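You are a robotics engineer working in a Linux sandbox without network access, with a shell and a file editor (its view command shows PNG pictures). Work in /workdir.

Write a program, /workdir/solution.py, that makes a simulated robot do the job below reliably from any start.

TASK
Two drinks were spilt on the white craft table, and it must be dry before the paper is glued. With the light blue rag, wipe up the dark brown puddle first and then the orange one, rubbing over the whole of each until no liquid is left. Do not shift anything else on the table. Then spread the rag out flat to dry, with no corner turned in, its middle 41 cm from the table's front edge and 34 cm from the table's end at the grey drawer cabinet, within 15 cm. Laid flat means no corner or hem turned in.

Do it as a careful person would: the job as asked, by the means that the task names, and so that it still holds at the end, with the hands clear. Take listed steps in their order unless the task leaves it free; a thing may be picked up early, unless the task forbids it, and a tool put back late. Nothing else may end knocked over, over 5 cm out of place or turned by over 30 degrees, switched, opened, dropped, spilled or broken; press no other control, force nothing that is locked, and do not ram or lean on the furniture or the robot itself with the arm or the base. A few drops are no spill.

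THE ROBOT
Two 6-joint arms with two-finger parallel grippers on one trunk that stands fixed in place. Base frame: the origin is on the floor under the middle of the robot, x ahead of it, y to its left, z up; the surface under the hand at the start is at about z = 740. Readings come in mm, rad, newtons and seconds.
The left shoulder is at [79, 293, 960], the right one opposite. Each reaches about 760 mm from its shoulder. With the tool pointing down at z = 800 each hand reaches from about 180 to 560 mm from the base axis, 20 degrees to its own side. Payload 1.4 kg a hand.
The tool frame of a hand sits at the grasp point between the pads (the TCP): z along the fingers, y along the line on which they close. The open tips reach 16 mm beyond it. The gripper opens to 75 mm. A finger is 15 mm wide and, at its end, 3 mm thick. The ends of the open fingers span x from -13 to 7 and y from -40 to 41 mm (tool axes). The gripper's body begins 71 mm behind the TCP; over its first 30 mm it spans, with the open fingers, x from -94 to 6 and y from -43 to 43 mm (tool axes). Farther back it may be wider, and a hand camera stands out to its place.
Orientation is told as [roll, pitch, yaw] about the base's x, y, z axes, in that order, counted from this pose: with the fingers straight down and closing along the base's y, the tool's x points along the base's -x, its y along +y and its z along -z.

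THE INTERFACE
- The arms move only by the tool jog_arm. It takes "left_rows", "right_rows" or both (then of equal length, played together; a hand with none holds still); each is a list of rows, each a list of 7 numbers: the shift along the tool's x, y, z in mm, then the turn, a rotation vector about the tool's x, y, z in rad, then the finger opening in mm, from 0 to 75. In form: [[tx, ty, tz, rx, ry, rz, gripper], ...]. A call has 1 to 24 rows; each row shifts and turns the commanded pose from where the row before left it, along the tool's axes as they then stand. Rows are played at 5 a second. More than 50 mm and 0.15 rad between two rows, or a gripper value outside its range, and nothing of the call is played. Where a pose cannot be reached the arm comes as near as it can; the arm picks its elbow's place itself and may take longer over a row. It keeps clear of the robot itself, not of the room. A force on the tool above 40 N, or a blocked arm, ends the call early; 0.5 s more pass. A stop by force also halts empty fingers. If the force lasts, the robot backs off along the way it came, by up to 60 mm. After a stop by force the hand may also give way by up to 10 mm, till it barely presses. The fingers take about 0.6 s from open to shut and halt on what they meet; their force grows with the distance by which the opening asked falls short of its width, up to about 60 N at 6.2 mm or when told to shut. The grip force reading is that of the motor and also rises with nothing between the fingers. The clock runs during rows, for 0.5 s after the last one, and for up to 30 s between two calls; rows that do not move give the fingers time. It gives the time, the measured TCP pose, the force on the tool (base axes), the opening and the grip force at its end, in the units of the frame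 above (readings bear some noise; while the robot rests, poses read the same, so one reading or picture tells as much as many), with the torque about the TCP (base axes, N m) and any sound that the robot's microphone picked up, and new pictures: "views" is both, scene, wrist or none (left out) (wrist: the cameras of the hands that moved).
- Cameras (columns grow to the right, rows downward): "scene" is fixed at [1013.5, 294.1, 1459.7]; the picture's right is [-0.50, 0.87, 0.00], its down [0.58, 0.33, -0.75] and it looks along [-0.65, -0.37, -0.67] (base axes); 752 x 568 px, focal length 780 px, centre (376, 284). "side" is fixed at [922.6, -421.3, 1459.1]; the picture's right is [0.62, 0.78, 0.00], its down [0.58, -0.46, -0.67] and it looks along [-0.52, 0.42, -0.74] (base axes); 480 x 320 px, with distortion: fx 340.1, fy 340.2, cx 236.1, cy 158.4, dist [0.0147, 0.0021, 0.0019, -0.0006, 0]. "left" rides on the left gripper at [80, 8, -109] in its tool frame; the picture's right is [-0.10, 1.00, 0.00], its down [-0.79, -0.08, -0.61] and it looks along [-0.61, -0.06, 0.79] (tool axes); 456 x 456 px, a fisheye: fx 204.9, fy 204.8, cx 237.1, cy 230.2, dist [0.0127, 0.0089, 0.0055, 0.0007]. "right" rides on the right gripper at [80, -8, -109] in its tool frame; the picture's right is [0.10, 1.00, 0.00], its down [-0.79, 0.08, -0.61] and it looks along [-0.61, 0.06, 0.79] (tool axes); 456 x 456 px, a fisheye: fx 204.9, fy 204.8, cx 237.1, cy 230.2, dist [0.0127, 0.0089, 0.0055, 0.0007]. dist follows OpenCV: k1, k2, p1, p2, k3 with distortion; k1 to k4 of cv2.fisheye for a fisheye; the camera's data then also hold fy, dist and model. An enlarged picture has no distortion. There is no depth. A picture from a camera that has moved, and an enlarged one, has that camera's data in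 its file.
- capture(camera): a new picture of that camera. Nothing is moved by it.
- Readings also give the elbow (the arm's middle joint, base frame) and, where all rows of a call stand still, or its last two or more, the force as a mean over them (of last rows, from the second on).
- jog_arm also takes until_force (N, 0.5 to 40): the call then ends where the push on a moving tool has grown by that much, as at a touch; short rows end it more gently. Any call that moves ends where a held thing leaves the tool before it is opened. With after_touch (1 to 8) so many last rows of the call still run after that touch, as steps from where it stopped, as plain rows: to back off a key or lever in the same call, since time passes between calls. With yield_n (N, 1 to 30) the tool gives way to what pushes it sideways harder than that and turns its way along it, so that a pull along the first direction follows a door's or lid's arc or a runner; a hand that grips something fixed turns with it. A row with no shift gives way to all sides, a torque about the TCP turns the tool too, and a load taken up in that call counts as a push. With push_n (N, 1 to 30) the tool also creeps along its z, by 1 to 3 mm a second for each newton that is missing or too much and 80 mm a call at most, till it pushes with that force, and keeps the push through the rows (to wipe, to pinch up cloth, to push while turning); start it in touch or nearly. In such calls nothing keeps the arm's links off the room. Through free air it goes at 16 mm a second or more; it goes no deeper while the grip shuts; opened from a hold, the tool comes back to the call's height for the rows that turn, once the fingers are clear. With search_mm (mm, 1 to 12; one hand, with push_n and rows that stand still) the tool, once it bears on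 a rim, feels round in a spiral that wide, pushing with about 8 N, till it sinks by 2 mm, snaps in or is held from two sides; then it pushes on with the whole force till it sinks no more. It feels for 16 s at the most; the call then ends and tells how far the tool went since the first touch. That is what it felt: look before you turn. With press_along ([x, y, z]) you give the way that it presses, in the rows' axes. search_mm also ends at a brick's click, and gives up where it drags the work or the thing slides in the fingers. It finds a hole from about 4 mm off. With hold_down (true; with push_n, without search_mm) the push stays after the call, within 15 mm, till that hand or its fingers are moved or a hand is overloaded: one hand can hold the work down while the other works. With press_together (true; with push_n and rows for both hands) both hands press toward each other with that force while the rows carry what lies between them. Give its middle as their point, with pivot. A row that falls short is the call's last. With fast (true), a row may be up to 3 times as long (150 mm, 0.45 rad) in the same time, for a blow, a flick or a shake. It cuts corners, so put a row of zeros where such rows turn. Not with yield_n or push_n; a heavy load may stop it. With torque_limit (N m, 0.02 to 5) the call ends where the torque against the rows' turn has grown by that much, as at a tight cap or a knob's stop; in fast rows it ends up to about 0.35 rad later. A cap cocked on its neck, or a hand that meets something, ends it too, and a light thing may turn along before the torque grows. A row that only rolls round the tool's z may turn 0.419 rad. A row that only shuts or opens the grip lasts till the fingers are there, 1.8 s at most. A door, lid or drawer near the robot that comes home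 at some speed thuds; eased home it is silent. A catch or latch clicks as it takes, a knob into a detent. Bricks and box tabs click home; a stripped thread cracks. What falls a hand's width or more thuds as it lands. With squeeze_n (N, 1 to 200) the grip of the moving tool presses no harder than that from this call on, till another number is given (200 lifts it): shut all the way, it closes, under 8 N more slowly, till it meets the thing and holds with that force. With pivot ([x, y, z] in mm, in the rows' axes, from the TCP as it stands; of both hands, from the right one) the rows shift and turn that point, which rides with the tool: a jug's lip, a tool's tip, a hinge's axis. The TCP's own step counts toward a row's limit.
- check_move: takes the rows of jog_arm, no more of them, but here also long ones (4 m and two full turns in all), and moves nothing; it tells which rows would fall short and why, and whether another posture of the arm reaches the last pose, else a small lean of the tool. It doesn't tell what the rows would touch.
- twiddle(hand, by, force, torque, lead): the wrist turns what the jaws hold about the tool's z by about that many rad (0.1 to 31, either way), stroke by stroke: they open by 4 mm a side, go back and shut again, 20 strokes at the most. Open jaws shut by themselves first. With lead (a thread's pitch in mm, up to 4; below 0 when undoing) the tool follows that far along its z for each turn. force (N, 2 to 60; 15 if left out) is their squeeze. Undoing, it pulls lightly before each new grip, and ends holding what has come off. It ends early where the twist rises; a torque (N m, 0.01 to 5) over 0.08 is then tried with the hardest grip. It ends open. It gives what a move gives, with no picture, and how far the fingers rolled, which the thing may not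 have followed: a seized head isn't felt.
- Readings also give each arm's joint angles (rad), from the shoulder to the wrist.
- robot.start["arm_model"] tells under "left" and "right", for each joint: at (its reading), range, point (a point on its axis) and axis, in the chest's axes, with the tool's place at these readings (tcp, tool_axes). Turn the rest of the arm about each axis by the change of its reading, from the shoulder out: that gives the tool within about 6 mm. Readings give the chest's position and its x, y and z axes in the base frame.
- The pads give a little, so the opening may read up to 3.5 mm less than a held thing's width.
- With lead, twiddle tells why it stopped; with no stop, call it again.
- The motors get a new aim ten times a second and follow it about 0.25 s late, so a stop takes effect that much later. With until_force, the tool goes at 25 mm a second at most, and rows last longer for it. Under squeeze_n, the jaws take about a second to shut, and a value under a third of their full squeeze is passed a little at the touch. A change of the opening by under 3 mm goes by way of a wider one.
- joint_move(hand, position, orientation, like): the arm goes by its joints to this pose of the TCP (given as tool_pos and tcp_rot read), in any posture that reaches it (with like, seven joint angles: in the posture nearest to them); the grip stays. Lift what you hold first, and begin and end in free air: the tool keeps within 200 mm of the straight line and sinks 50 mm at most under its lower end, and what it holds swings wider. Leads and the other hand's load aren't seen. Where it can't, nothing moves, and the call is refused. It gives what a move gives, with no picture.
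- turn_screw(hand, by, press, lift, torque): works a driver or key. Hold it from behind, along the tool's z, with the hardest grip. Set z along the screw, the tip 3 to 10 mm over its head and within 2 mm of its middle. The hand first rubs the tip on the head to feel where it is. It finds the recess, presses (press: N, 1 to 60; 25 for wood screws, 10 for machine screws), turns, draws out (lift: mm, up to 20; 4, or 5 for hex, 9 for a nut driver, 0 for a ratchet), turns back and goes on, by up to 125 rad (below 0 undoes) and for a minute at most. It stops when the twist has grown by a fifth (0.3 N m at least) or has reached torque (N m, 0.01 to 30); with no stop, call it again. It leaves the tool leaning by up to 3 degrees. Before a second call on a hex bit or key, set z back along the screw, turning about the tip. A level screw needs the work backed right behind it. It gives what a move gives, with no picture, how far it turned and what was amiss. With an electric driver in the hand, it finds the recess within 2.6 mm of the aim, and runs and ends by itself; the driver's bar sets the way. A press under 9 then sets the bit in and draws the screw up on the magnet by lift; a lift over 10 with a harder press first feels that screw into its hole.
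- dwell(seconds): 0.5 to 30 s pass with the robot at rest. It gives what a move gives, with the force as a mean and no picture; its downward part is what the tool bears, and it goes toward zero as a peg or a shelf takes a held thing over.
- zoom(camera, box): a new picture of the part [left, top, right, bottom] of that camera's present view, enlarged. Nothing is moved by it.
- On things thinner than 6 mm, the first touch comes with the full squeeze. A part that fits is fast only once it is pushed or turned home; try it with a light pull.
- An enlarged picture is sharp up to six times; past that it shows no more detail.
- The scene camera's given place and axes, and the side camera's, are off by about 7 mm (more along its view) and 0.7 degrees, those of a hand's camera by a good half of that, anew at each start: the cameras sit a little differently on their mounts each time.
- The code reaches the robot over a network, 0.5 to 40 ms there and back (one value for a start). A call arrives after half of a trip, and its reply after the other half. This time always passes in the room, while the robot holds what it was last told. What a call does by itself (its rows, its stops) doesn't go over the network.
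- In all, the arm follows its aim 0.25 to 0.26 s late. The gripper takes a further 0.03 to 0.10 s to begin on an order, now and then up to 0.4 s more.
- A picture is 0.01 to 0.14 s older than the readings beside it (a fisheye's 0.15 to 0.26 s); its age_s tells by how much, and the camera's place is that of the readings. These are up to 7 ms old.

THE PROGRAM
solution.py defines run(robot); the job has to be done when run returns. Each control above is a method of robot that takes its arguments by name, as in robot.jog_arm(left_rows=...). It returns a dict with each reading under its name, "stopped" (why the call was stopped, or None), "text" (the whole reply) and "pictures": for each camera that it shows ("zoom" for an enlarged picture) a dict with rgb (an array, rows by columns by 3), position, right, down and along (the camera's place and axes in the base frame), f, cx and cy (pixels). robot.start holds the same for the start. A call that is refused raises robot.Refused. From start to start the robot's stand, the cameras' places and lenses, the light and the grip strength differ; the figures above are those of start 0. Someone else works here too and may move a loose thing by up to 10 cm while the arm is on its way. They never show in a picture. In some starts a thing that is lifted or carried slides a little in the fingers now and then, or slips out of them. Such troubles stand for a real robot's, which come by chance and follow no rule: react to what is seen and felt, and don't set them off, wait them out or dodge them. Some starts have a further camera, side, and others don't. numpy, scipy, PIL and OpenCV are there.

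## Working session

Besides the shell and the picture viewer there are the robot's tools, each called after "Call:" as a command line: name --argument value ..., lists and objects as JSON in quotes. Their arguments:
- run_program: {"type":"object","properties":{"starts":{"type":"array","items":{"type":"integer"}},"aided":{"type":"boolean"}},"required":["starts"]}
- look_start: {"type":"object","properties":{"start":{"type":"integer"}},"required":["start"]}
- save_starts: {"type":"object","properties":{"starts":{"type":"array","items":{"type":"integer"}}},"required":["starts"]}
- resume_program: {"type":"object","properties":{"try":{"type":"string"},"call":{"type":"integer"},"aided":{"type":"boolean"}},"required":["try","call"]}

Start 0 reads:
clock: 0.0
left_tool_pos: [357.2, 166.7, 950.9]
left_tcp_rot: [-0.009, -0.001, 0.0]
left_force: [-0.9, 0.0, 0.3]
left_torque: [-0.03, 0.03, -0.02]
left_gripper_width: 74.8
left_grip_force: 0.1
left_joint angles: [0.368, 0.361, 0.0, 1.51, 1.265, 1.562, 0.368]
left_elbow: [165.4, 258.7, 1206.0]
right_tool_pos: [311.7, -116.8, 950.5]
right_tcp_rot: [0.009, 0.0, 0.002]
right_force: [-0.5, -1.1, -0.5]
right_torque: [0.0, -0.02, 0.03]
right_gripper_width: 74.7
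right_grip_force: 0.0
right_joint angles: [0.552, 0.29, 0.0, 1.607, 1.239, 1.564, 0.55]
right_elbow: [142.7, -250.8, 1212.8]
chest position: [-0.0, 0.0, 959.9]
chest axes: [[1.0, -0.0002, 0.0], [0.0002, 1.0, 0.0], [0.0, 0.0, 1.0]]
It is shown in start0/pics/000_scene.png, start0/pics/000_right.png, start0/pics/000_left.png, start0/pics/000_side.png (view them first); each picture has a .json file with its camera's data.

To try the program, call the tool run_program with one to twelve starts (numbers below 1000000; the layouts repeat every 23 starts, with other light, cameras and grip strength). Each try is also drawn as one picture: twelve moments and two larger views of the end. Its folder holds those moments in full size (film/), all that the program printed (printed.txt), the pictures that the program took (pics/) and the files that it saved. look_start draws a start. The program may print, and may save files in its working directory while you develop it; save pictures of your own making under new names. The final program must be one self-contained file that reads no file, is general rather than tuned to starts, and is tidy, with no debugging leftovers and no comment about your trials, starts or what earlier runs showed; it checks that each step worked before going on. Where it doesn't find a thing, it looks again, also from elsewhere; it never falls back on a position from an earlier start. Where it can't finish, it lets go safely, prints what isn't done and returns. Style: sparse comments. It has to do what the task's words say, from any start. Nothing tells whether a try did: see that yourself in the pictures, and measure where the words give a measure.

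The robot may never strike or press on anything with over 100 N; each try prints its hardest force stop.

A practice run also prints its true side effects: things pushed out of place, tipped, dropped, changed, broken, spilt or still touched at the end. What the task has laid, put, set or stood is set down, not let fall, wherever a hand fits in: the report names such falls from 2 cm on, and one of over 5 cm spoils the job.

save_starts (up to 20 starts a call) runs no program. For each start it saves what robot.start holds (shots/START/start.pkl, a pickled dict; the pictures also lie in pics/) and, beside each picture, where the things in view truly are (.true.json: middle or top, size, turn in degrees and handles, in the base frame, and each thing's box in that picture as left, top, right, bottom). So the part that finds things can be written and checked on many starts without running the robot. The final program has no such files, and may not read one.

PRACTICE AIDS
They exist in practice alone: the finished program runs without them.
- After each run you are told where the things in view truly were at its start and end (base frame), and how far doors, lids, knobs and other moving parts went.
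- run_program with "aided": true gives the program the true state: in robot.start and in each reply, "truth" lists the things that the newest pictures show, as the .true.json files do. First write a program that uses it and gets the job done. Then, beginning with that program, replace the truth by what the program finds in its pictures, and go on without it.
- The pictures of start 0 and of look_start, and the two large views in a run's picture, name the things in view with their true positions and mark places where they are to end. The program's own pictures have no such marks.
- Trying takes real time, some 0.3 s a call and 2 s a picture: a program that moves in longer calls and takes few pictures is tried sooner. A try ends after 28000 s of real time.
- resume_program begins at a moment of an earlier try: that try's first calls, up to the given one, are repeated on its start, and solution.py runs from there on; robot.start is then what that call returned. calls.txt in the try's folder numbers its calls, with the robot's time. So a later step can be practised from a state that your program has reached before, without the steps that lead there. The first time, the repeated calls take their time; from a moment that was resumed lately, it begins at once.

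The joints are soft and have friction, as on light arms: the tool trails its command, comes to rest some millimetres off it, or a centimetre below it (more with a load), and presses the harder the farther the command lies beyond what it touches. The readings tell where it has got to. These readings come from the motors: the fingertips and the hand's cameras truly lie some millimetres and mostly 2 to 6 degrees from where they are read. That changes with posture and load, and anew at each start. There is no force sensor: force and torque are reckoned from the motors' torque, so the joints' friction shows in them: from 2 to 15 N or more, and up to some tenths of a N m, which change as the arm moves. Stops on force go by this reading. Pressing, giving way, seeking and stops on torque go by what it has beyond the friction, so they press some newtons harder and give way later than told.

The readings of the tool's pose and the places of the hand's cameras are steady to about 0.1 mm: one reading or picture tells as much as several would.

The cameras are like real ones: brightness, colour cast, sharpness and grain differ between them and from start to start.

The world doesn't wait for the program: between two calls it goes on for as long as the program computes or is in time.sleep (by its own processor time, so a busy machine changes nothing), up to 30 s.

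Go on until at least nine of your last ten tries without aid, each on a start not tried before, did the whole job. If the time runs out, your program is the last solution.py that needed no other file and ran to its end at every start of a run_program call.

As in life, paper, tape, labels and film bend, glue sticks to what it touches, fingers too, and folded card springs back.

```bash
cd /workdir; ls -laR . | head -50; cat start0/pics/*.json; nproc; free -g; python3 -c "import cv2, numpy, scipy; print(cv2.__version__, numpy.__version__, scipy.__version__)"
```

```text
.:
total 16
drwxr-xr-x  4 agent agent 4096 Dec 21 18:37 .
drwxr-xr-x 22 root  root  4096 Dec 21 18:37 ..
drwxr-xr-x  2 agent agent 4096 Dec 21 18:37 pics
drwxr-xr-x  3 agent agent 4096 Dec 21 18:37 start0

./pics:
total 8
drwxr-xr-x 2 agent agent 4096 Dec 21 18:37 .
drwxr-xr-x 4 agent agent 4096 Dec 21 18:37 ..

./start0:
total 12
drwxr-xr-x 3 agent agent 4096 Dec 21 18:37 .
drwxr-xr-x 4 agent agent 4096 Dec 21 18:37 ..
drwxr-xr-x 2 agent agent 4096 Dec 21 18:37 pics

./start0/pics:
total 1220
drwxr-xr-x 2 agent agent   4096 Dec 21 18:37 .
drwxr-xr-x 3 agent agent   4096 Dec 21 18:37 ..
-rw-r--r-- 1 agent agent    272 Jan  1  1970 000_left.json
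-rw-r--r-- 1 agent agent 233468 Jan  1  1970 000_left.png
-rw-r--r-- 1 agent agent    269 Jan  1  1970 000_right.json
-rw-r--r-- 1 agent agent 235147 Jan  1  1970 000_right.png
-rw-r--r-- 1 agent agent    197 Jan  1  1970 000_scene.json
-rw-r--r-- 1 agent agent 532828 Jan  1  1970 000_scene.png
-rw-r--r-- 1 agent agent    271 Jan  1  1970 000_side.json
-rw-r--r-- 1 agent agent 216517 Jan  1  1970 000_side.png
{"position": [276.6, 174.7, 1060.6], "right": [0.098, 0.9952, -0.0082], "down": [0.7867, -0.0724, 0.6131], "along": [0.6095, -0.0666, -0.7899], "f": 204.9, "cx": 237.1, "cy": 230.2, "fy": 204.8, "dist": [0.0127, 0.0089, 0.0055, 0.0007], "model": "fisheye", "age_s": 0.187}{"position": [231.1, -125.2, 1060.1], "right": [-0.099, 0.995, 0.0092], "down": [0.7878, 0.0727, 0.6117], "along": [0.608, 0.0678, -0.7911], "f": 204.9, "cx": 237.1, "cy": 230.2, "fy": 204.8, "dist": [0.0127, 0.0089, 0.0055, 0.0007], "model": "fisheye", "age_s": 0.242}{"position": [1013.5, 294.1, 1459.7], "right": [-0.4958, 0.8684, 0.0], "down": [0.5778, 0.3299, -0.7465], "along": [-0.6483, -0.3702, -0.6654], "f": 780.3, "cx": 376.0, "cy": 284.0, "age_s": 0.086}{"position": [922.6, -421.3, 1459.1], "right": [0.6231, 0.7822, 0.0], "down": [0.5812, -0.463, -0.6692], "along": [-0.5235, 0.417, -0.743], "f": 340.1, "cx": 236.1, "cy": 158.4, "fy": 340.2, "dist": [0.0147, 0.0021, 0.0019, -0.0006, 0], "model": "radial", "age_s": 0.056}2
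               total        used        free      shared  buff/cache   available
Mem:               3           0           3           0           0           3
Swap:              0           0           0
4.12.0 2.3.5 1.16.1
```

View /workdir/start0/pics/000_scene.png

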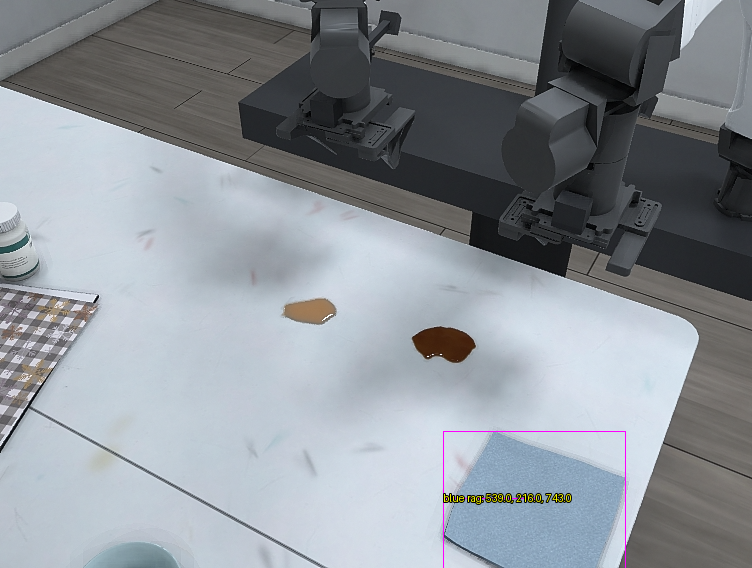

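View /workdir/start0/pics/000_right.png

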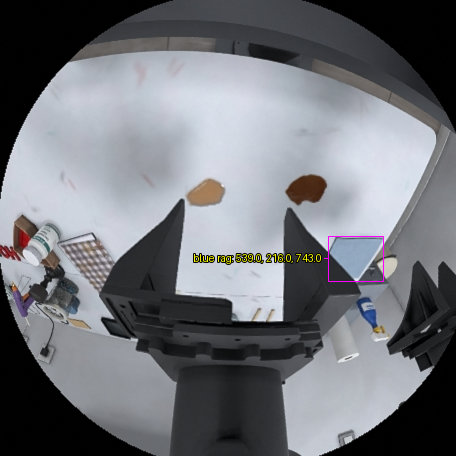

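View /workdir/start0/pics/000_left.png

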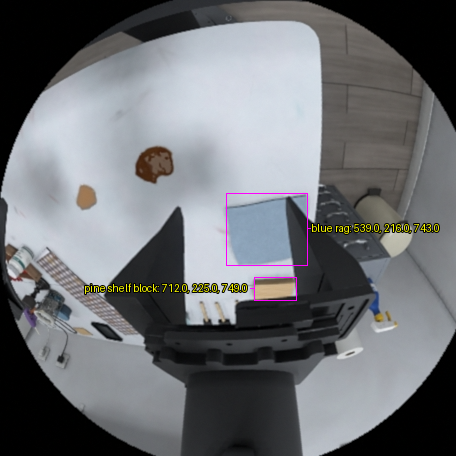

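View /workdir/start0/pics/000_side.png

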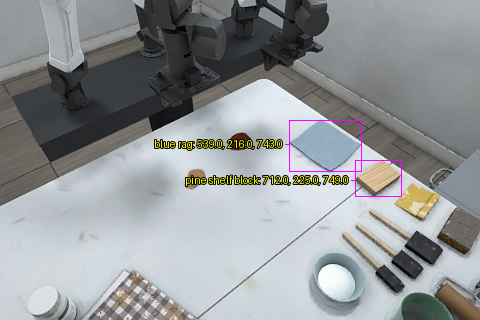

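Call:
save_starts --starts '[0,1,2,3,4,5,6,7,8,9,10,11,12,13,14,15,16,17,18,19]'

```text
shots/0: start.pkl, pics/000_scene.true.json, pics/000_right.true.json, pics/000_left.true.json, pics/000_side.true.json
shots/1: start.pkl, pics/000_scene.true.json, pics/000_right.true.json, pics/000_left.true.json, pics/000_side.true.json
shots/2: start.pkl, pics/000_scene.true.json, pics/000_right.true.json, pics/000_left.true.json, pics/000_side.true.json
shots/3: start.pkl, pics/000_scene.true.json, pics/000_right.true.json, pics/000_left.true.json, pics/000_side.true.json
shots/4: start.pkl, pics/000_scene.true.json, pics/000_right.true.json, pics/000_left.true.json, pics/000_side.true.json
shots/5: start.pkl, pics/000_scene.true.json, pics/000_right.true.json, pics/000_left.true.json, pics/000_side.true.json
shots/6: start.pkl, pics/000_scene.true.json, pics/000_right.true.json, pics/000_left.true.json, pics/000_side.true.json
shots/7: start.pkl, pics/000_scene.true.json, pics/000_right.true.json, pics/000_left.true.json, pics/000_side.true.json
shots/8: start.pkl, pics/000_scene.true.json, pics/000_right.true.json, pics/000_left.true.json, pics/000_side.true.json
shots/9: start.pkl, pics/000_scene.true.json, pics/000_right.true.json, pics/000_left.true.json, pics/000_side.true.json
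shots/10: start.pkl, pics/000_scene.true.json, pics/000_right.true.json, pics/000_left.true.json, pics/000_side.true.json
shots/11: start.pkl, pics/000_scene.true.json, pics/000_right.true.json, pics/000_left.true.json, pics/000_side.true.json
shots/12: start.pkl, pics/000_scene.true.json, pics/000_right.true.json, pics/000_left.true.json, pics/000_side.true.json
shots/13: start.pkl, pics/000_scene.true.json, pics/000_right.true.json, pics/000_left.true.json, pics/000_side.true.json
shots/14: start.pkl, pics/000_scene.true.json, pics/000_right.true.json, pics/000_left.true.json, pics/000_side.true.json
shots/15: start.pkl, pics/000_scene.true.json, pics/000_right.true.json, pics/000_left.true.json, pics/000_side.true.json
shots/16: start.pkl, pics/000_scene.true.json, pics/000_right.true.json, pics/000_left.true.json, pics/000_side.true.json
shots/17: start.pkl, pics/000_scene.true.json, pics/000_right.true.json, pics/000_left.true.json, pics/000_side.true.json
shots/18: start.pkl, pics/000_scene.true.json, pics/000_right.true.json, pics/000_left.true.json, pics/000_side.true.json
shots/19: start.pkl, pics/000_scene.true.json, pics/000_right.true.json, pics/000_left.true.json, pics/000_side.true.json
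```

Call:
save_starts --starts '[20,21,22]'

```text
shots/20: start.pkl, pics/000_scene.true.json, pics/000_right.true.json, pics/000_left.true.json, pics/000_side.true.json
shots/21: start.pkl, pics/000_scene.true.json, pics/000_right.true.json, pics/000_left.true.json, pics/000_side.true.json
shots/22: start.pkl, pics/000_scene.true.json, pics/000_right.true.json, pics/000_left.true.json, pics/000_side.true.json
```

Call:
look_start --start 1

```text
clock: 0.0
left_tool_pos: [356.9, 168.9, 950.7]
left_tcp_rot: [-0.004, -0.001, -0.002]
left_force: [0.7, -0.4, -0.2]
left_torque: [0.03, 0.01, -0.01]
left_gripper_width: 74.8
left_grip_force: 0.0
left_joint angles: [0.367, 0.358, 0.0, 1.517, 1.264, 1.567, 0.365]
left_elbow: [166.6, 258.7, 1209.1]
right_tool_pos: [264.4, -64.8, 1004.1]
right_tcp_rot: [0.014, 0.0, 0.0]
right_force: [0.7, -0.1, 0.3]
right_torque: [0.0, -0.01, 0.02]
right_gripper_width: 74.8
right_grip_force: 0.1
right_joint angles: [0.754, 0.265, 0.0, 1.428, 1.438, 1.56, 0.754]
right_elbow: [125.4, -238.5, 1216.0]
chest position: [0.0, 0.1, 960.0]
chest axes: [[1.0, -0.0002, 0.0], [0.0002, 1.0, 0.0], [0.0, 0.0, 1.0]]
pictures: runs/003_start1/pics/000_scene.png, runs/003_start1/pics/000_right.png, runs/003_start1/pics/000_left.png, runs/003_start1/pics/000_side.png
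```

```bash
cd /workdir; ls shots/0 shots/0/pics; cat shots/0/pics/*.true.json; python3 -c "
import pickle
d=pickle.load(open('shots/0/start.pkl','rb'))
for k,v in d.items():
    if k=='pictures':
        for c,p in v.items(): print(c,{a:(b if a!='rgb' else b.shape) for a,b in p.items()})
    else: print(k,v)
"
python3 - <<'E'
from PIL import Image, ImageDraw
import pickle
for part in range(2):
    W=Image.new('RGB',(4*501,3*378))
    for i in range(12):
        s=part*12+i
        if s>22: break
        d=pickle.load(open(f'shots/{s}/start.pkl','rb'))
        im=Image.fromarray(d['pictures']['scene']['rgb']); print(s,im.size,list(d['pictures']))
        im=im.resize((501,378)); ImageDraw.Draw(im).text((5,5),str(s),fill='red')
        W.paste(im,(i%4*501,i//4*378))
    W.save(f'pics/m{part}.png')
E
```

```text
shots/0:
pics
start.pkl

shots/0/pics:
000_left.json
000_left.png
000_left.true.json
000_right.json
000_right.png
000_right.true.json
000_scene.json
000_scene.png
000_scene.true.json
000_side.json
000_side.png
000_side.true.json
{"time_s": 0.0, "things": [{"name": "blue rag", "centre": [539.0, 216.0, 743.0], "corners": [[615.0, 147.0, 746.0], [604.0, 294.0, 743.0], [457.0, 286.0, 743.0], [469.0, 139.0, 743.0]], "top_z": 746.0, "box": [226, 193, 307, 265]}, {"name": "left of the table", "top": [585.0, -30.0, 740.0], "size": [310.0, 320.0], "yaw": -90.0}, {"name": "pine shelf block", "centre": [712.0, 225.0, 749.0], "size": [100.0, 62.0, 19.0], "yaw": -94.0, "tilt": 0, "foot_top_z": [740.0, 759.0], "box": [254, 277, 296, 300]}]}{"time_s": 0.0, "things": [{"name": "blue rag", "centre": [539.0, 216.0, 743.0], "corners": [[615.0, 147.0, 746.0], [604.0, 294.0, 743.0], [457.0, 286.0, 743.0], [469.0, 139.0, 743.0]], "top_z": 746.0, "box": [328, 236, 383, 281]}, {"name":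 "left of the table", "top": [585.0, -30.0, 740.0], "size": [310.0, 320.0], "yaw": -90.0}, {"name": "pine shelf block", "centre": [712.0, 225.0, 749.0], "size": [100.0, 62.0, 19.0], "yaw": -94.0, "tilt": 0, "foot_top_z": [740.0, 759.0]}]}{"time_s": 0.0, "things": [{"name": "blue rag", "centre": [539.0, 216.0, 743.0], "corners": [[615.0, 147.0, 746.0], [604.0, 294.0, 743.0], [457.0, 286.0, 743.0], [469.0, 139.0, 743.0]], "top_z": 746.0, "box": [443, 431, 625, 568]}, {"name": "left of the table", "top": [585.0, -30.0, 740.0], "size": [310.0, 320.0], "yaw": -90.0}, {"name": "pine shelf block", "centre": [712.0, 225.0, 749.0], "size": [100.0, 62.0, 19.0], "yaw": -94.0, "tilt": 0, "foot_top_z": [740.0, 759.0]}]}{"time_s": 0.0, "things": [{"name": "blue rag", "centre": [539.0, 216.0, 743.0], "corners": [[615.0, 147.0, 746.0], [604.0, 294.0, 743.0], [457.0, 286.0, 743.0], [469.0, 139.0, 743.0]], "top_z": 746.0, "box": [289, 120, 361, 171]}, {"name": "left of the table", "top": [585.0, -30.0, 740.0], "size": [310.0, 320.0], "yaw": -90.0}, {"name": "pine shelf block", "centre": [712.0, 225.0, 749.0], "size": [100.0, 62.0, 19.0], "yaw": -94.0, "tilt": 0, "foot_top_z": [740.0, 759.0], "box": [355, 160, 401, 196]}]}stopped None
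text clock: 0.0
left_tool_pos: [357.2, 166.7, 950.9]
left_tcp_rot: [-0.009, -0.001, 0.0]
left_force: [-0.9, 0.0, 0.3]
left_torque: [-0.03, 0.03, -0.02]
left_gripper_width: 74.8
left_grip_force: 0.1
left_joint angles: [0.368, 0.361, 0.0, 1.51, 1.265, 1.562, 0.368]
left_elbow: [165.4, 258.7, 1206.0]
right_tool_pos: [311.7, -116.8, 950.5]
right_tcp_rot: [0.009, 0.0, 0.002]
right_force: [-0.5, -1.1, -0.5]
right_torque: [0.0, -0.02, 0.03]
right_gripper_width: 74.7
right_grip_force: 0.0
right_joint angles: [0.552, 0.29, 0.0, 1.607, 1.239, 1.564, 0.55]
right_elbow: [142.7, -250.8, 1212.8]
chest position: [-0.0, 0.0, 959.9]
chest axes: [[1.0, -0.0002, 0.0], [0.0002, 1.0, 0.0], [0.0, 0.0, 1.0]]
clock 0.0
left_tool_pos [357.2, 166.7, 950.9]
left_tcp_rot [-0.009, -0.001, 0.0]
left_force [-0.9, 0.0, 0.3]
left_torque [-0.03, 0.03, -0.02]
left_gripper_width 74.8
left_grip_force 0.1
left_joint angles [0.368, 0.361, 0.0, 1.51, 1.265, 1.562, 0.368]
left_elbow [165.4, 258.7, 1206.0]
right_tool_pos [311.7, -116.8, 950.5]
right_tcp_rot [0.009, 0.0, 0.002]
right_force [-0.5, -1.1, -0.5]
right_torque [0.0, -0.02, 0.03]
right_gripper_width 74.7
right_grip_force 0.0
right_joint angles [0.552, 0.29, 0.0, 1.607, 1.239, 1.564, 0.55]
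right_elbow [142.7, -250.8, 1212.8]
chest position [-0.0, 0.0, 959.9]
chest axes [[1.0, -0.0002, 0.0], [0.0002, 1.0, 0.0], [0.0, 0.0, 1.0]]
scene {'position': array([1013.5,  294.1, 1459.7]), 'right': array([-0.4958,  0.8684,  0.    ]), 'down': array([ 0.5778,  0.3299, -0.7465]), 'along': array([-0.6483, -0.3702, -0.6654]), 'f': 780.3, 'cx': 376.0, 'cy': 284.0, 'age_s': 0.086, 'rgb': (568, 752, 3)}
right {'position': array([ 231.1, -125.2, 1060.1]), 'right': array([-0.099 ,  0.995 ,  0.0092]), 'down': array([0.7878, 0.0727, 0.6117]), 'along': array([ 0.608 ,  0.0678, -0.7911]), 'f': 204.9, 'cx': 237.1, 'cy': 230.2, 'fy': 204.8, 'dist': array([0.0127, 0.0089, 0.0055, 0.0007]), 'model': 'fisheye', 'age_s': 0.242, 'rgb': (456, 456, 3)}
left {'position': array([ 276.6,  174.7, 1060.6]), 'right': array([ 0.098 ,  0.9952, -0.0082]), 'down': array([ 0.7867, -0.0724,  0.6131]), 'along': array([ 0.6095, -0.0666, -0.7899]), 'f': 204.9, 'cx': 237.1, 'cy': 230.2, 'fy': 204.8, 'dist': array([0.0127, 0.0089, 0.0055, 0.0007]), 'model': 'fisheye', 'age_s': 0.187, 'rgb': (456, 456, 3)}
side {'position': array([ 922.6, -421.3, 1459.1]), 'right': array([0.6231, 0.7822, 0.    ]), 'down': array([ 0.5812, -0.463 , -0.6692]), 'along': array([-0.5235,  0.417 , -0.743 ]), 'f': 340.1, 'cx': 236.1, 'cy': 158.4, 'fy': 340.2, 'dist': array([ 0.0147,  0.0021,  0.0019, -0.0006,  0.    ]), 'model': 'radial', 'age_s': 0.056, 'rgb': (320, 480, 3)}
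arm_model {'left': {'at': [0.36861, 0.36216, 0.0, 1.51041, 1.26501, 1.56294, 0.36861], 'range': [[-2.58309, 3.01942], [-1.53589, 2.05949], [0.0, 0.0], [0.03491, 3.05433], [-1.53589, 1.53589], [0.03491, 3.10669], [-2.05949, 2.05949]], 'point': [[60.0, 300.0, -40.9], [78.6, 292.8, 0.0], [78.6, 292.8, 0.0], [165.9, 259.1, 246.9], [400.7, 168.4, 231.4], [437.9, 154.1, 157.5], [401.1, 168.0, 122.1]], 'axis': [[0.0, 0.0, -1.0], [0.3603, 0.9329, 0.0], [0.0, 0.0, 0.0], [0.3603, 0.9329, 0.0], [0.3603, 0.9329, 0.0], [0.9328, -0.3603, 0.0041], [-0.001, 0.0089, 1.0]], 'slides': [False, False, False, False, False, False, False], 'tcp': [357.2, 166.8, -9.0], 'tool_axes': [[-1.0, -0.0001, -0.001], [-0.0001, 1.0, -0.0089], [0.001, -0.0089, -1.0]]}, 'right': {'at': [0.55152, 0.2906, 0.0, 1.60832, 1.23901, 1.56294, 0.54943], 'range': [[-2.58309, 3.01942], [-1.53589, 2.05949], [0.0, 0.0], [0.03491, 3.05433], [-1.53589, 1.53589], [0.03491, 3.10669], [-2.05949, 2.05949]], 'point': [[60.0, -300.0, -40.9], [77.0, -289.5, 0.0], [77.0, -289.5, 0.0], [141.4, -249.9, 252.9], [355.4, -118.2, 230.8], [389.3, -97.4, 157.0], [355.7, -117.8, 121.5]], 'axis': [[0.0, 0.0, 1.0], [-0.524, 0.8517, 0.0], [0.0, 0.0, 0.0], [-0.524, 0.8517, 0.0], [-0.524, 0.8517, 0.0], [-0.8517, -0.524, -0.0038], [-0.0009, 0.0086, -1.0]], 'slides': [False, False, False, False, False, False, False], 'tcp': [311.5, -116.7, -9.4], 'tool_axes': [[-1.0, -0.0023, 0.0009], [-0.0022, 1.0, 0.0086], [-0.0009, 0.0086, -1.0]]}}
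0 (752, 568) ['scene', 'right', 'left', 'side']
1 (752, 568) ['scene', 'right', 'left', 'side']
2 (752, 568) ['scene', 'right', 'left', 'side']
3 (752, 568) ['scene', 'right', 'left', 'side']
4 (752, 568) ['scene', 'right', 'left', 'side']
5 (752, 568) ['scene', 'right', 'left', 'side']
6 (752, 568) ['scene', 'right', 'left', 'side']
7 (752, 568) ['scene', 'right', 'left', 'side']
8 (752, 568) ['scene', 'right', 'left', 'side']
9 (752, 568) ['scene', 'right', 'left', 'side']
10 (752, 568) ['scene', 'right', 'left', 'side']
11 (752, 568) ['scene', 'right', 'left', 'side']
12 (752, 568) ['scene', 'right', 'left', 'side']
13 (752, 568) ['scene', 'right', 'left', 'side']
14 (752, 568) ['scene', 'right', 'left', 'side']
15 (752, 568) ['scene', 'right', 'left', 'side']
16 (752, 568) ['scene', 'right', 'left', 'side']
17 (752, 568) ['scene', 'right', 'left', 'side']
18 (752, 568) ['scene', 'right', 'left', 'side']
19 (752, 568) ['scene', 'right', 'left', 'side']
20 (752, 568) ['scene', 'right', 'left', 'side']
21 (752, 568) ['scene', 'right', 'left', 'side']
22 (752, 568) ['scene', 'right', 'left', 'side']
```

View /workdir/pics/m0.png

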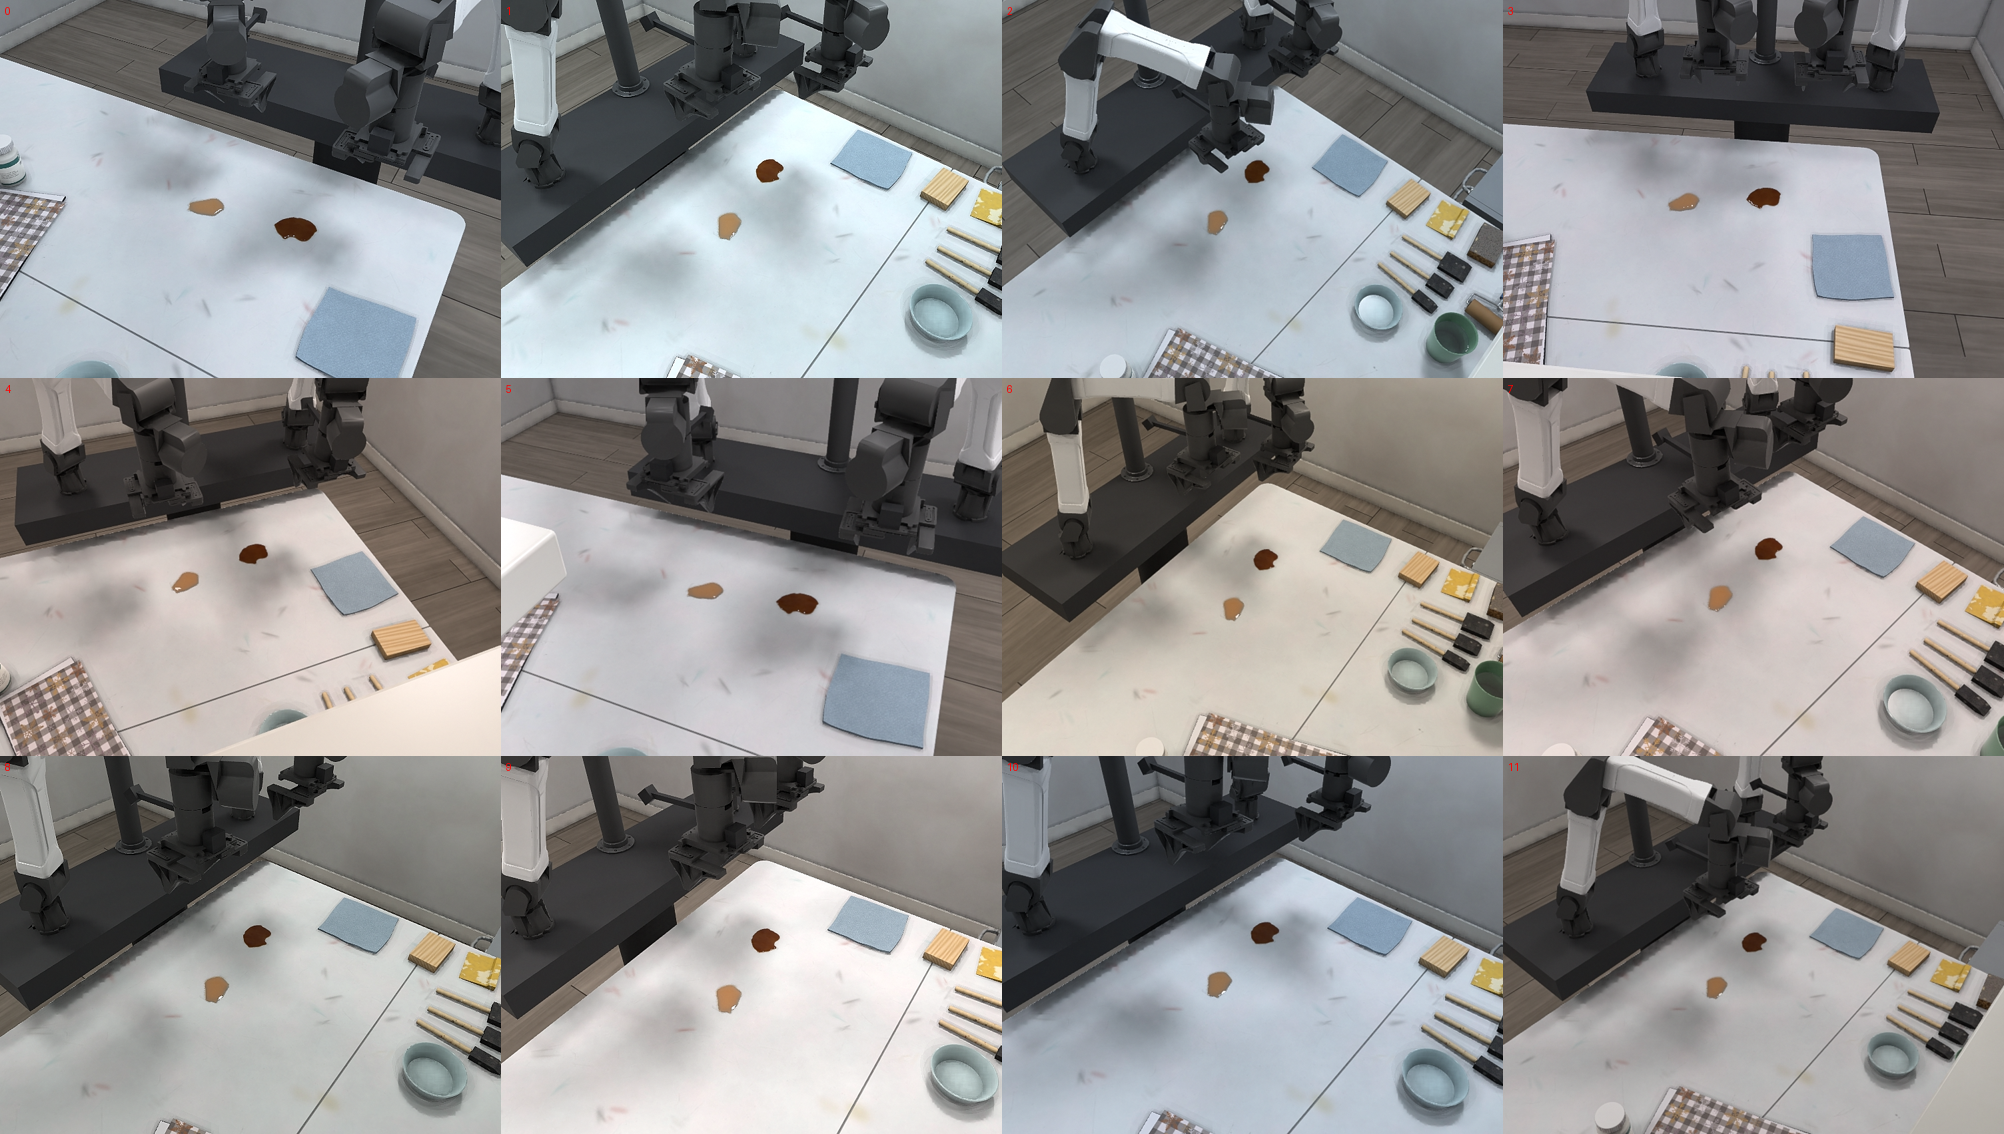

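View /workdir/pics/m1.png

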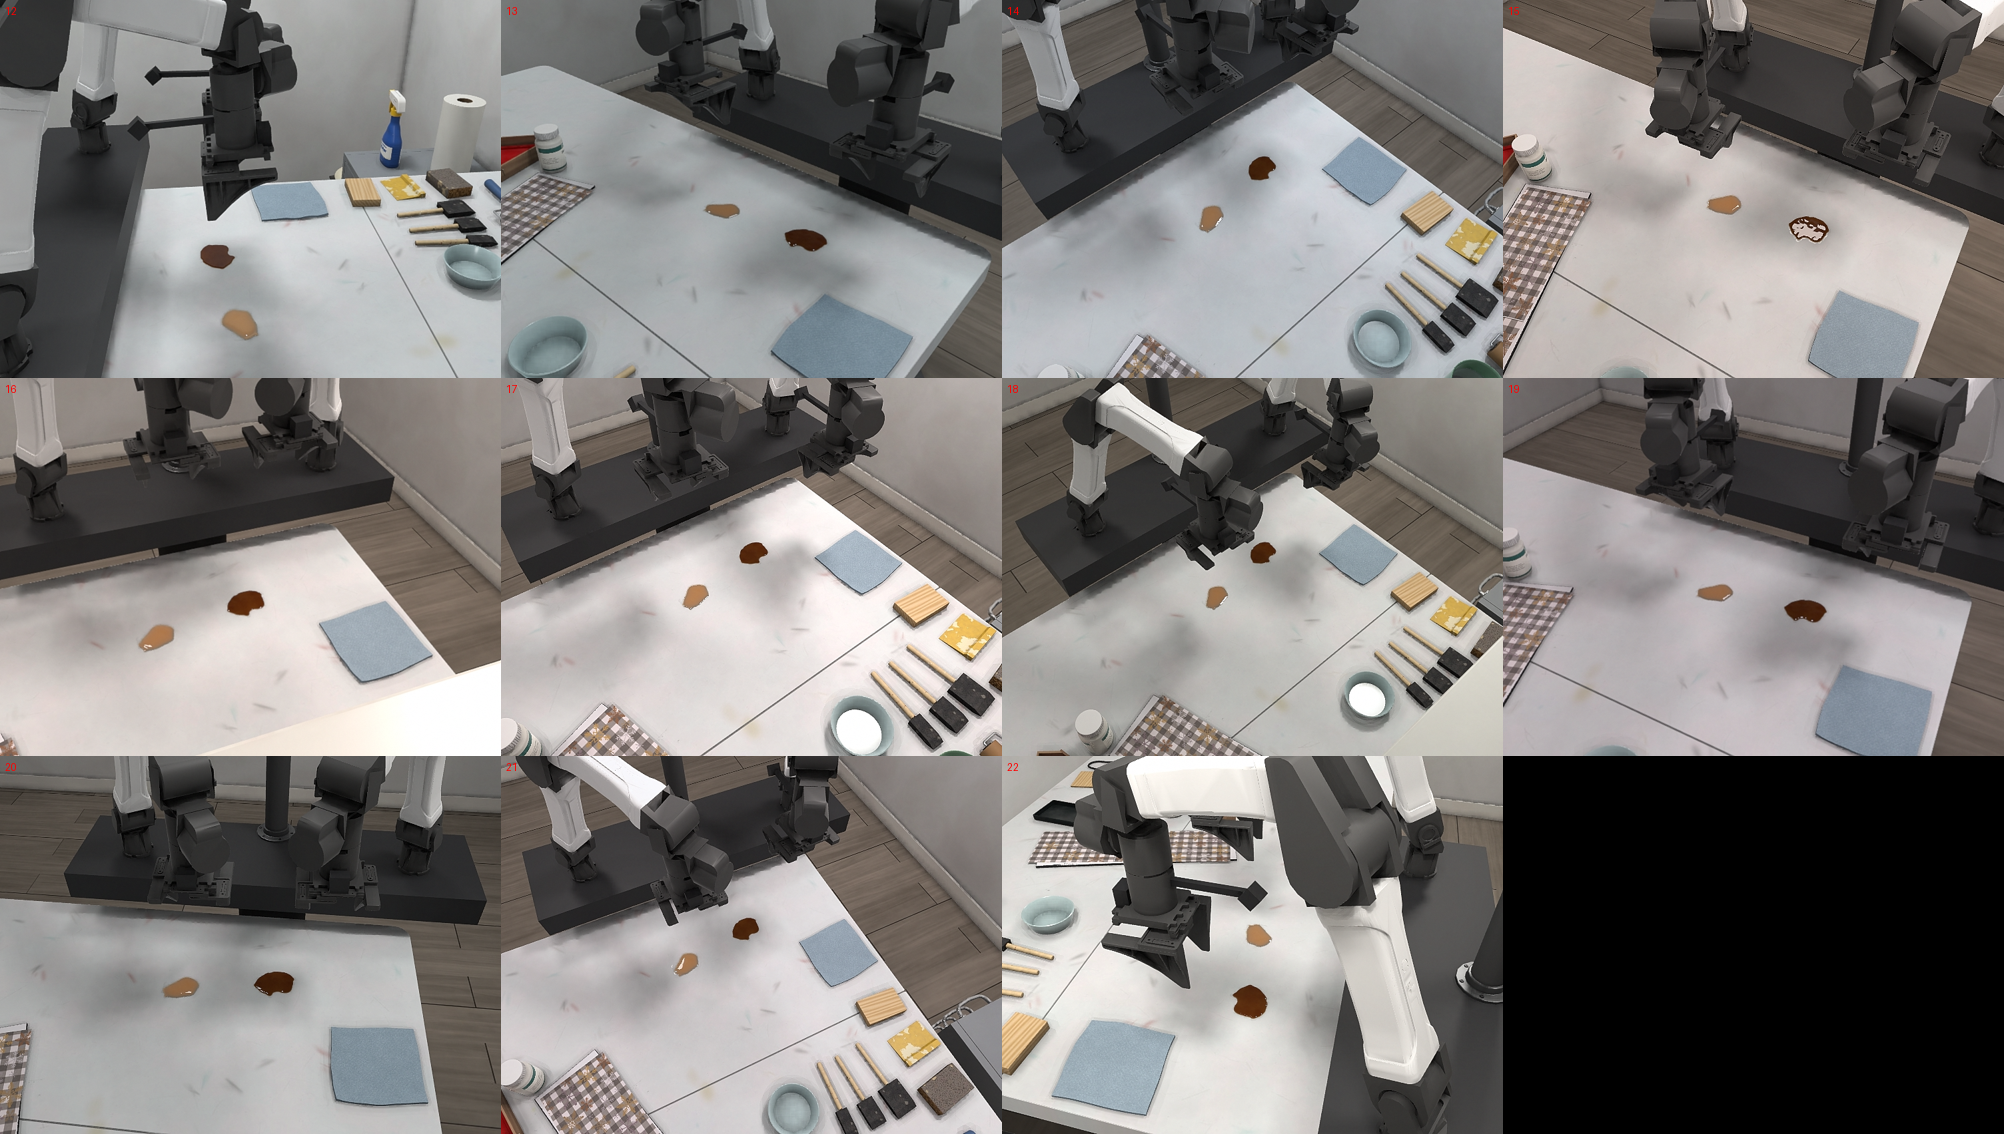

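```bash
cd /workdir; python3 - <<'E'
import pickle, json, numpy as np
for s in range(23):
    d=pickle.load(open(f'shots/{s}/start.pkl','rb'))
    t=json.load(open(f'shots/{s}/pics/000_scene.true.json'))
    out=[]
    for th in t['things']:
        if th['name']=='blue rag': out.append(('rag',th['centre'],th['corners'][0][:2],th['corners'][2][:2]))
        elif 'table' in th['name']: out.append(('T',th['top'],th['yaw']))
        else: out.append((th['name'][:4],th['centre']))
    print(s,out)
    print('    ',d['left_tool_pos'],d['right_tool_pos'],d['pictures']['scene']['position'],round(d['pictures']['scene']['f']), d['pictures']['side']['position'], d['chest position'])
E
```

```text
0 [('rag', [539.0, 216.0, 743.0], [615.0, 147.0], [457.0, 286.0]), ('T', [585.0, -30.0, 740.0], -90.0), ('pine', [712.0, 225.0, 749.0])]
     [357.2, 166.7, 950.9] [311.7, -116.8, 950.5] [1013.5  294.1 1459.7] 780 [ 922.6 -421.3 1459.1] [-0.0, 0.0, 959.9]
1 [('rag', [489.0, 266.0, 743.0], [565.0, 197.0], [407.0, 336.0]), ('T', [535.0, 20.0, 740.0], -90.0), ('pine', [662.0, 275.0, 749.0])]
     [356.9, 168.9, 950.7] [264.4, -64.8, 1004.1] [ 744.4 -490.1 1456.4] 646 [1012.2  170.6 1457.1] [0.0, 0.1, 960.0]
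2 [('rag', [489.0, 216.0, 743.0], [565.0, 147.0], [407.0, 286.0]), ('T', [535.0, -30.0, 740.0], -90.0)]
     [297.6, 149.5, 1021.9] [314.8, -107.5, 950.8] [ 865.7 -583.8 1838.7] 780 [ 102.8  926.6 1624.4] [-0.1, -0.2, 960.0]
3 [('rag', [539.0, 216.0, 743.0], [615.0, 147.0], [457.0, 286.0]), ('T', [585.0, -30.0, 740.0], -90.0)]
     [305.8, 133.4, 1013.1] [259.9, -80.8, 983.7] [1047.5   44.7 1496.6] 658 [ 986.7 -481.9 1858.1] [0.1, 0.1, 960.1]
4 [('rag', [489.0, 266.0, 743.0], [565.0, 197.0], [407.0, 336.0]), ('T', [535.0, 20.0, 740.0], -90.0), ('pine', [662.0, 275.0, 749.0]), ('deco', [483.0, -502.0, 832.0])]
     [338.0, 202.5, 950.0] [313.9, -110.2, 951.3] [ 985.9 -173.7 1459.7] 606 [ 110.9  617.8 1460.5] [0.0, 0.0, 959.8]
5 [('rag', [489.0, 216.0, 743.0], [565.0, 147.0], [407.0, 286.0]), ('T', [535.0, -30.0, 740.0], -90.0), ('pine', [662.0, 225.0, 749.0]), ('deco', [483.0, -552.0, 832.0]), ('long', [639.0, -432.0, 745.0]), ('deco', [483.0, -552.0, 788.0])]
     [357.6, 168.9, 951.1] [357.4, -165.6, 950.6] [1039.2  224.  1402.7] 780 [ 837.3 -518.4 1402.2] [0.2, 0.1, 959.9]
6 [('rag', [539.0, 216.0, 743.0], [615.0, 147.0], [457.0, 286.0]), ('T', [585.0, -30.0, 740.0], -90.0)]
     [307.1, 129.9, 950.7] [253.6, -97.8, 1018.5] [ 916.4 -752.2 1706.1] 780 [ 296.2 -615.5 1475.3] [0.1, 0.1, 960.0]
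7 [('rag', [489.0, 266.0, 743.0], [565.0, 197.0], [407.0, 336.0]), ('T', [535.0, 20.0, 740.0], -90.0)]
     [302.0, 141.4, 1000.1] [319.7, -91.7, 950.8] [ 823.3 -434.9 1449.5] 635 [ 408.1  639.  1503.9] [-0.1, 0.1, 959.8]
8 [('rag', [489.0, 216.0, 743.0], [565.0, 147.0], [407.0, 286.0]), ('T', [535.0, -30.0, 740.0], -90.0)]
     [292.4, 163.7, 1000.9] [295.5, -154.2, 995.2] [ 768.6 -564.6 1409.6] 646 [ 951.4  389.6 1410.1] [-0.2, -0.1, 960.1]
9 [('rag', [539.0, 216.0, 743.0], [615.0, 147.0], [457.0, 286.0]), ('T', [585.0, -30.0, 740.0], -90.0)]
     [302.5, 140.3, 979.7] [317.4, -105.7, 976.7] [ 772.2 -586.9 1417.1] 654 [1024.2  344.4 1417.7] [0.1, -0.1, 959.8]
10 [('rag', [489.0, 266.0, 743.0], [565.0, 197.0], [407.0, 336.0]), ('T', [535.0, 20.0, 740.0], -90.0), ('pine', [662.0, 275.0, 749.0])]
     [326.6, 223.8, 950.7] [265.1, -64.4, 1011.0] [ 804.9 -494.8 1405.7] 649 [ 742.8  678.1 1328.1] [-0.1, 0.1, 960.0]
11 [('rag', [489.0, 216.0, 743.0], [565.0, 147.0], [407.0, 286.0]), ('T', [535.0, -30.0, 740.0], -90.0), ('pine', [662.0, 225.0, 749.0])]
     [297.6, 150.8, 973.8] [311.0, -120.8, 950.9] [ 954.5 -757.  1640.2] 780 [ 968.3  -78.7 1521. ] [0.0, -0.0, 960.1]
12 [('rag', [489.0, 216.0, 743.0], [565.0, 147.0], [407.0, 286.0]), ('T', [535.0, -30.0, 740.0], -90.0), ('pine', [662.0, 225.0, 749.0])]
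     [315.7, 108.7, 950.8] [315.4, -105.3, 950.4] [ 320.9 -735.7 1321.8] 734 [ 444.5  744.5 1321.6] [0.1, -0.0, 959.9]
13 [('rag', [489.0, 216.0, 743.0], [565.0, 147.0], [407.0, 286.0]), ('T', [535.0, -30.0, 740.0], -90.0), ('pine', [662.0, 225.0, 749.0]), ('deco', [483.0, -552.0, 832.0]), ('deco', [483.0, -552.0, 788.0]), ('long', [639.0, -432.0, 745.0])]
     [344.3, 194.3, 950.7] [355.7, -169.7, 950.5] [ 970.5  449.  1331.9] 780 [ 827.7 -583.8 1331.4] [-0.0, 0.1, 960.0]
14 [('rag', [489.0, 216.0, 743.0], [565.0, 147.0], [407.0, 286.0]), ('T', [535.0, -30.0, 740.0], -90.0)]
     [294.1, 156.2, 1016.6] [254.4, -100.5, 1018.5] [ 789.3 -393.5 1542.4] 622 [ 594.5  531.5 1542.8] [-0.1, -0.1, 960.0]
15 [('rag', [489.0, 216.0, 743.0], [565.0, 147.0], [407.0, 286.0]), ('T', [535.0, -30.0, 740.0], -90.0), ('deco', [483.0, -552.0, 832.0]), ('long', [639.0, -432.0, 745.0]), ('deco', [483.0, -552.0, 788.0]), ('pine', [662.0, 225.0, 749.0])]
     [299.3, 149.1, 1002.6] [359.2, -162.7, 950.8] [ 876.   216.7 1569.7] 753 [ 663.   709.7 1840.2] [0.1, -0.1, 960.2]
16 [('rag', [489.0, 216.0, 743.0], [565.0, 147.0], [407.0, 286.0]), ('T', [535.0, -30.0, 740.0], -90.0)]
     [251.4, 103.0, 1012.8] [259.1, -81.3, 1014.7] [1005.6 -216.4 1444.5] 780 [1008.1  697.9 1663.4] [0.0, 0.0, 960.0]
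17 [('rag', [489.0, 216.0, 743.0], [565.0, 147.0], [407.0, 286.0]), ('T', [535.0, -30.0, 740.0], -90.0), ('pine', [662.0, 225.0, 749.0])]
     [353.9, 177.1, 951.1] [303.3, -135.4, 1004.3] [ 898.9 -391.1 1457.7] 622 [ 928.   319.4 1481. ] [0.0, -0.2, 960.2]
18 [('rag', [489.0, 216.0, 743.0], [565.0, 147.0], [407.0, 286.0]), ('T', [535.0, -30.0, 740.0], -90.0), ('pine', [662.0, 225.0, 749.0]), ('deco', [483.0, -552.0, 832.0]), ('deco', [483.0, -552.0, 788.0]), ('long', [639.0, -432.0, 745.0])]
     [359.2, 165.1, 951.5] [355.0, -171.1, 950.5] [ 978.3 -569.3 1780.2] 780 [ 975.2  262.6 1462.1] [-0.0, -0.1, 960.1]
19 [('rag', [489.0, 216.0, 743.0], [565.0, 147.0], [407.0, 286.0]), ('T', [535.0, -30.0, 740.0], -90.0), ('pine', [662.0, 225.0, 749.0]), ('deco', [483.0, -552.0, 832.0]), ('long', [639.0, -432.0, 745.0]), ('deco', [483.0, -552.0, 788.0])]
     [353.3, 177.4, 951.1] [358.4, -164.1, 950.3] [ 999.3  277.6 1427.1] 780 [ 896.3 -484.3 1378.4] [0.0, 0.1, 959.9]
20 [('rag', [489.0, 216.0, 743.0], [565.0, 147.0], [407.0, 286.0]), ('T', [535.0, -30.0, 740.0], -90.0), ('pine', [662.0, 225.0, 749.0])]
     [310.3, 121.5, 950.7] [317.4, -104.4, 950.9] [ 998.9   57.8 1487.6] 780 [ 568.5  592.4 1495.1] [-0.2, 0.0, 960.0]
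21 [('rag', [489.0, 216.0, 743.0], [565.0, 147.0], [407.0, 286.0]), ('T', [535.0, -30.0, 740.0], -90.0), ('pine', [662.0, 225.0, 749.0])]
     [302.9, 139.5, 995.1] [314.6, -107.5, 950.7] [ 827.3 -207.2 1603.9] 579 [1003.8 -684.5 2214.7] [0.1, -0.0, 960.0]
22 [('rag', [489.0, 216.0, 743.0], [565.0, 147.0], [407.0, 286.0]), ('T', [535.0, -30.0, 740.0], -90.0), ('pine', [662.0, 225.0, 749.0]), ('deco', [483.0, -552.0, 832.0]), ('long', [639.0, -432.0, 745.0]), ('deco', [483.0, -552.0, 788.0]), ('wide', [763.0, 130.0, 746.0])]
     [362.5, 156.5, 950.5] [362.6, -153.2, 950.7] [ 163.9  647.8 1420. ] 780 [ 894.   452.1 1420.1] [0.0, -0.1, 959.9]
```

```bash
cd /workdir; mkdir -p dev; cat > dev/geo.py <<'E'
import numpy as np, cv2
def project(cam, P):
    P=np.asarray(P,float)
    d=P-np.asarray(cam['position'])
    x=d@np.asarray(cam['right']); y=d@np.asarray(cam['down']); z=d@np.asarray(cam['along'])
    fx=cam['f']; fy=cam.get('fy',fx); m=cam.get('model')
    if m=='fisheye':
        r=np.hypot(x,y)+1e-9; th=np.arctan2(r,z); k=cam['dist']; t2=th*th
        td=th*(1+t2*(k[0]+t2*(k[1]+t2*(k[2]+t2*k[3]))))
        u=x/r*td; v=y/r*td; ok=th<1.2
    else:
        ok=z>1; z=np.where(ok,z,1); u=x/z; v=y/z
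        if m=='radial':
            k1,k2,p1,p2,k3=cam['dist']; r2=u*u+v*v; g=1+r2*(k1+r2*(k2+r2*k3))
            u,v=u*g+2*p1*u*v+p2*(r2+2*u*u), v*g+p1*(r2+2*v*v)+2*p2*u*v
    return np.stack([cam['cx']+fx*u, cam['cy']+fy*v],-1), ok
def topview(cam,z=740,x0=50,x1=850,y0=-450,y1=450,res=1.5):
    xs=np.arange(x1,x0,-res); ys=np.arange(y1,y0,-res)
    X,Y=np.meshgrid(xs,ys,indexing='ij')
    uv,ok=project(cam,np.stack([X,Y,np.full_like(X,z)],-1))
    uv[~ok]=-10
    return cv2.remap(cam['rgb'],(uv[...,0]-0.5).astype('f4'),(uv[...,1]-0.5).astype('f4'),cv2.INTER_LINEAR)
E
python3 - <<'E'
import sys; sys.path.insert(0,'dev')
from geo import *
import pickle
rows=[]
for s in (0,1,12):
    d=pickle.load(open(f'shots/{s}/start.pkl','rb'))
    rows.append(np.hstack([topview(d['pictures'][c],res=1.8) for c in ('scene','side','left','right')]))
cv2.imwrite('pics/t.png',np.vstack(rows)[...,::-1])
E
```

```text
(no output)
```

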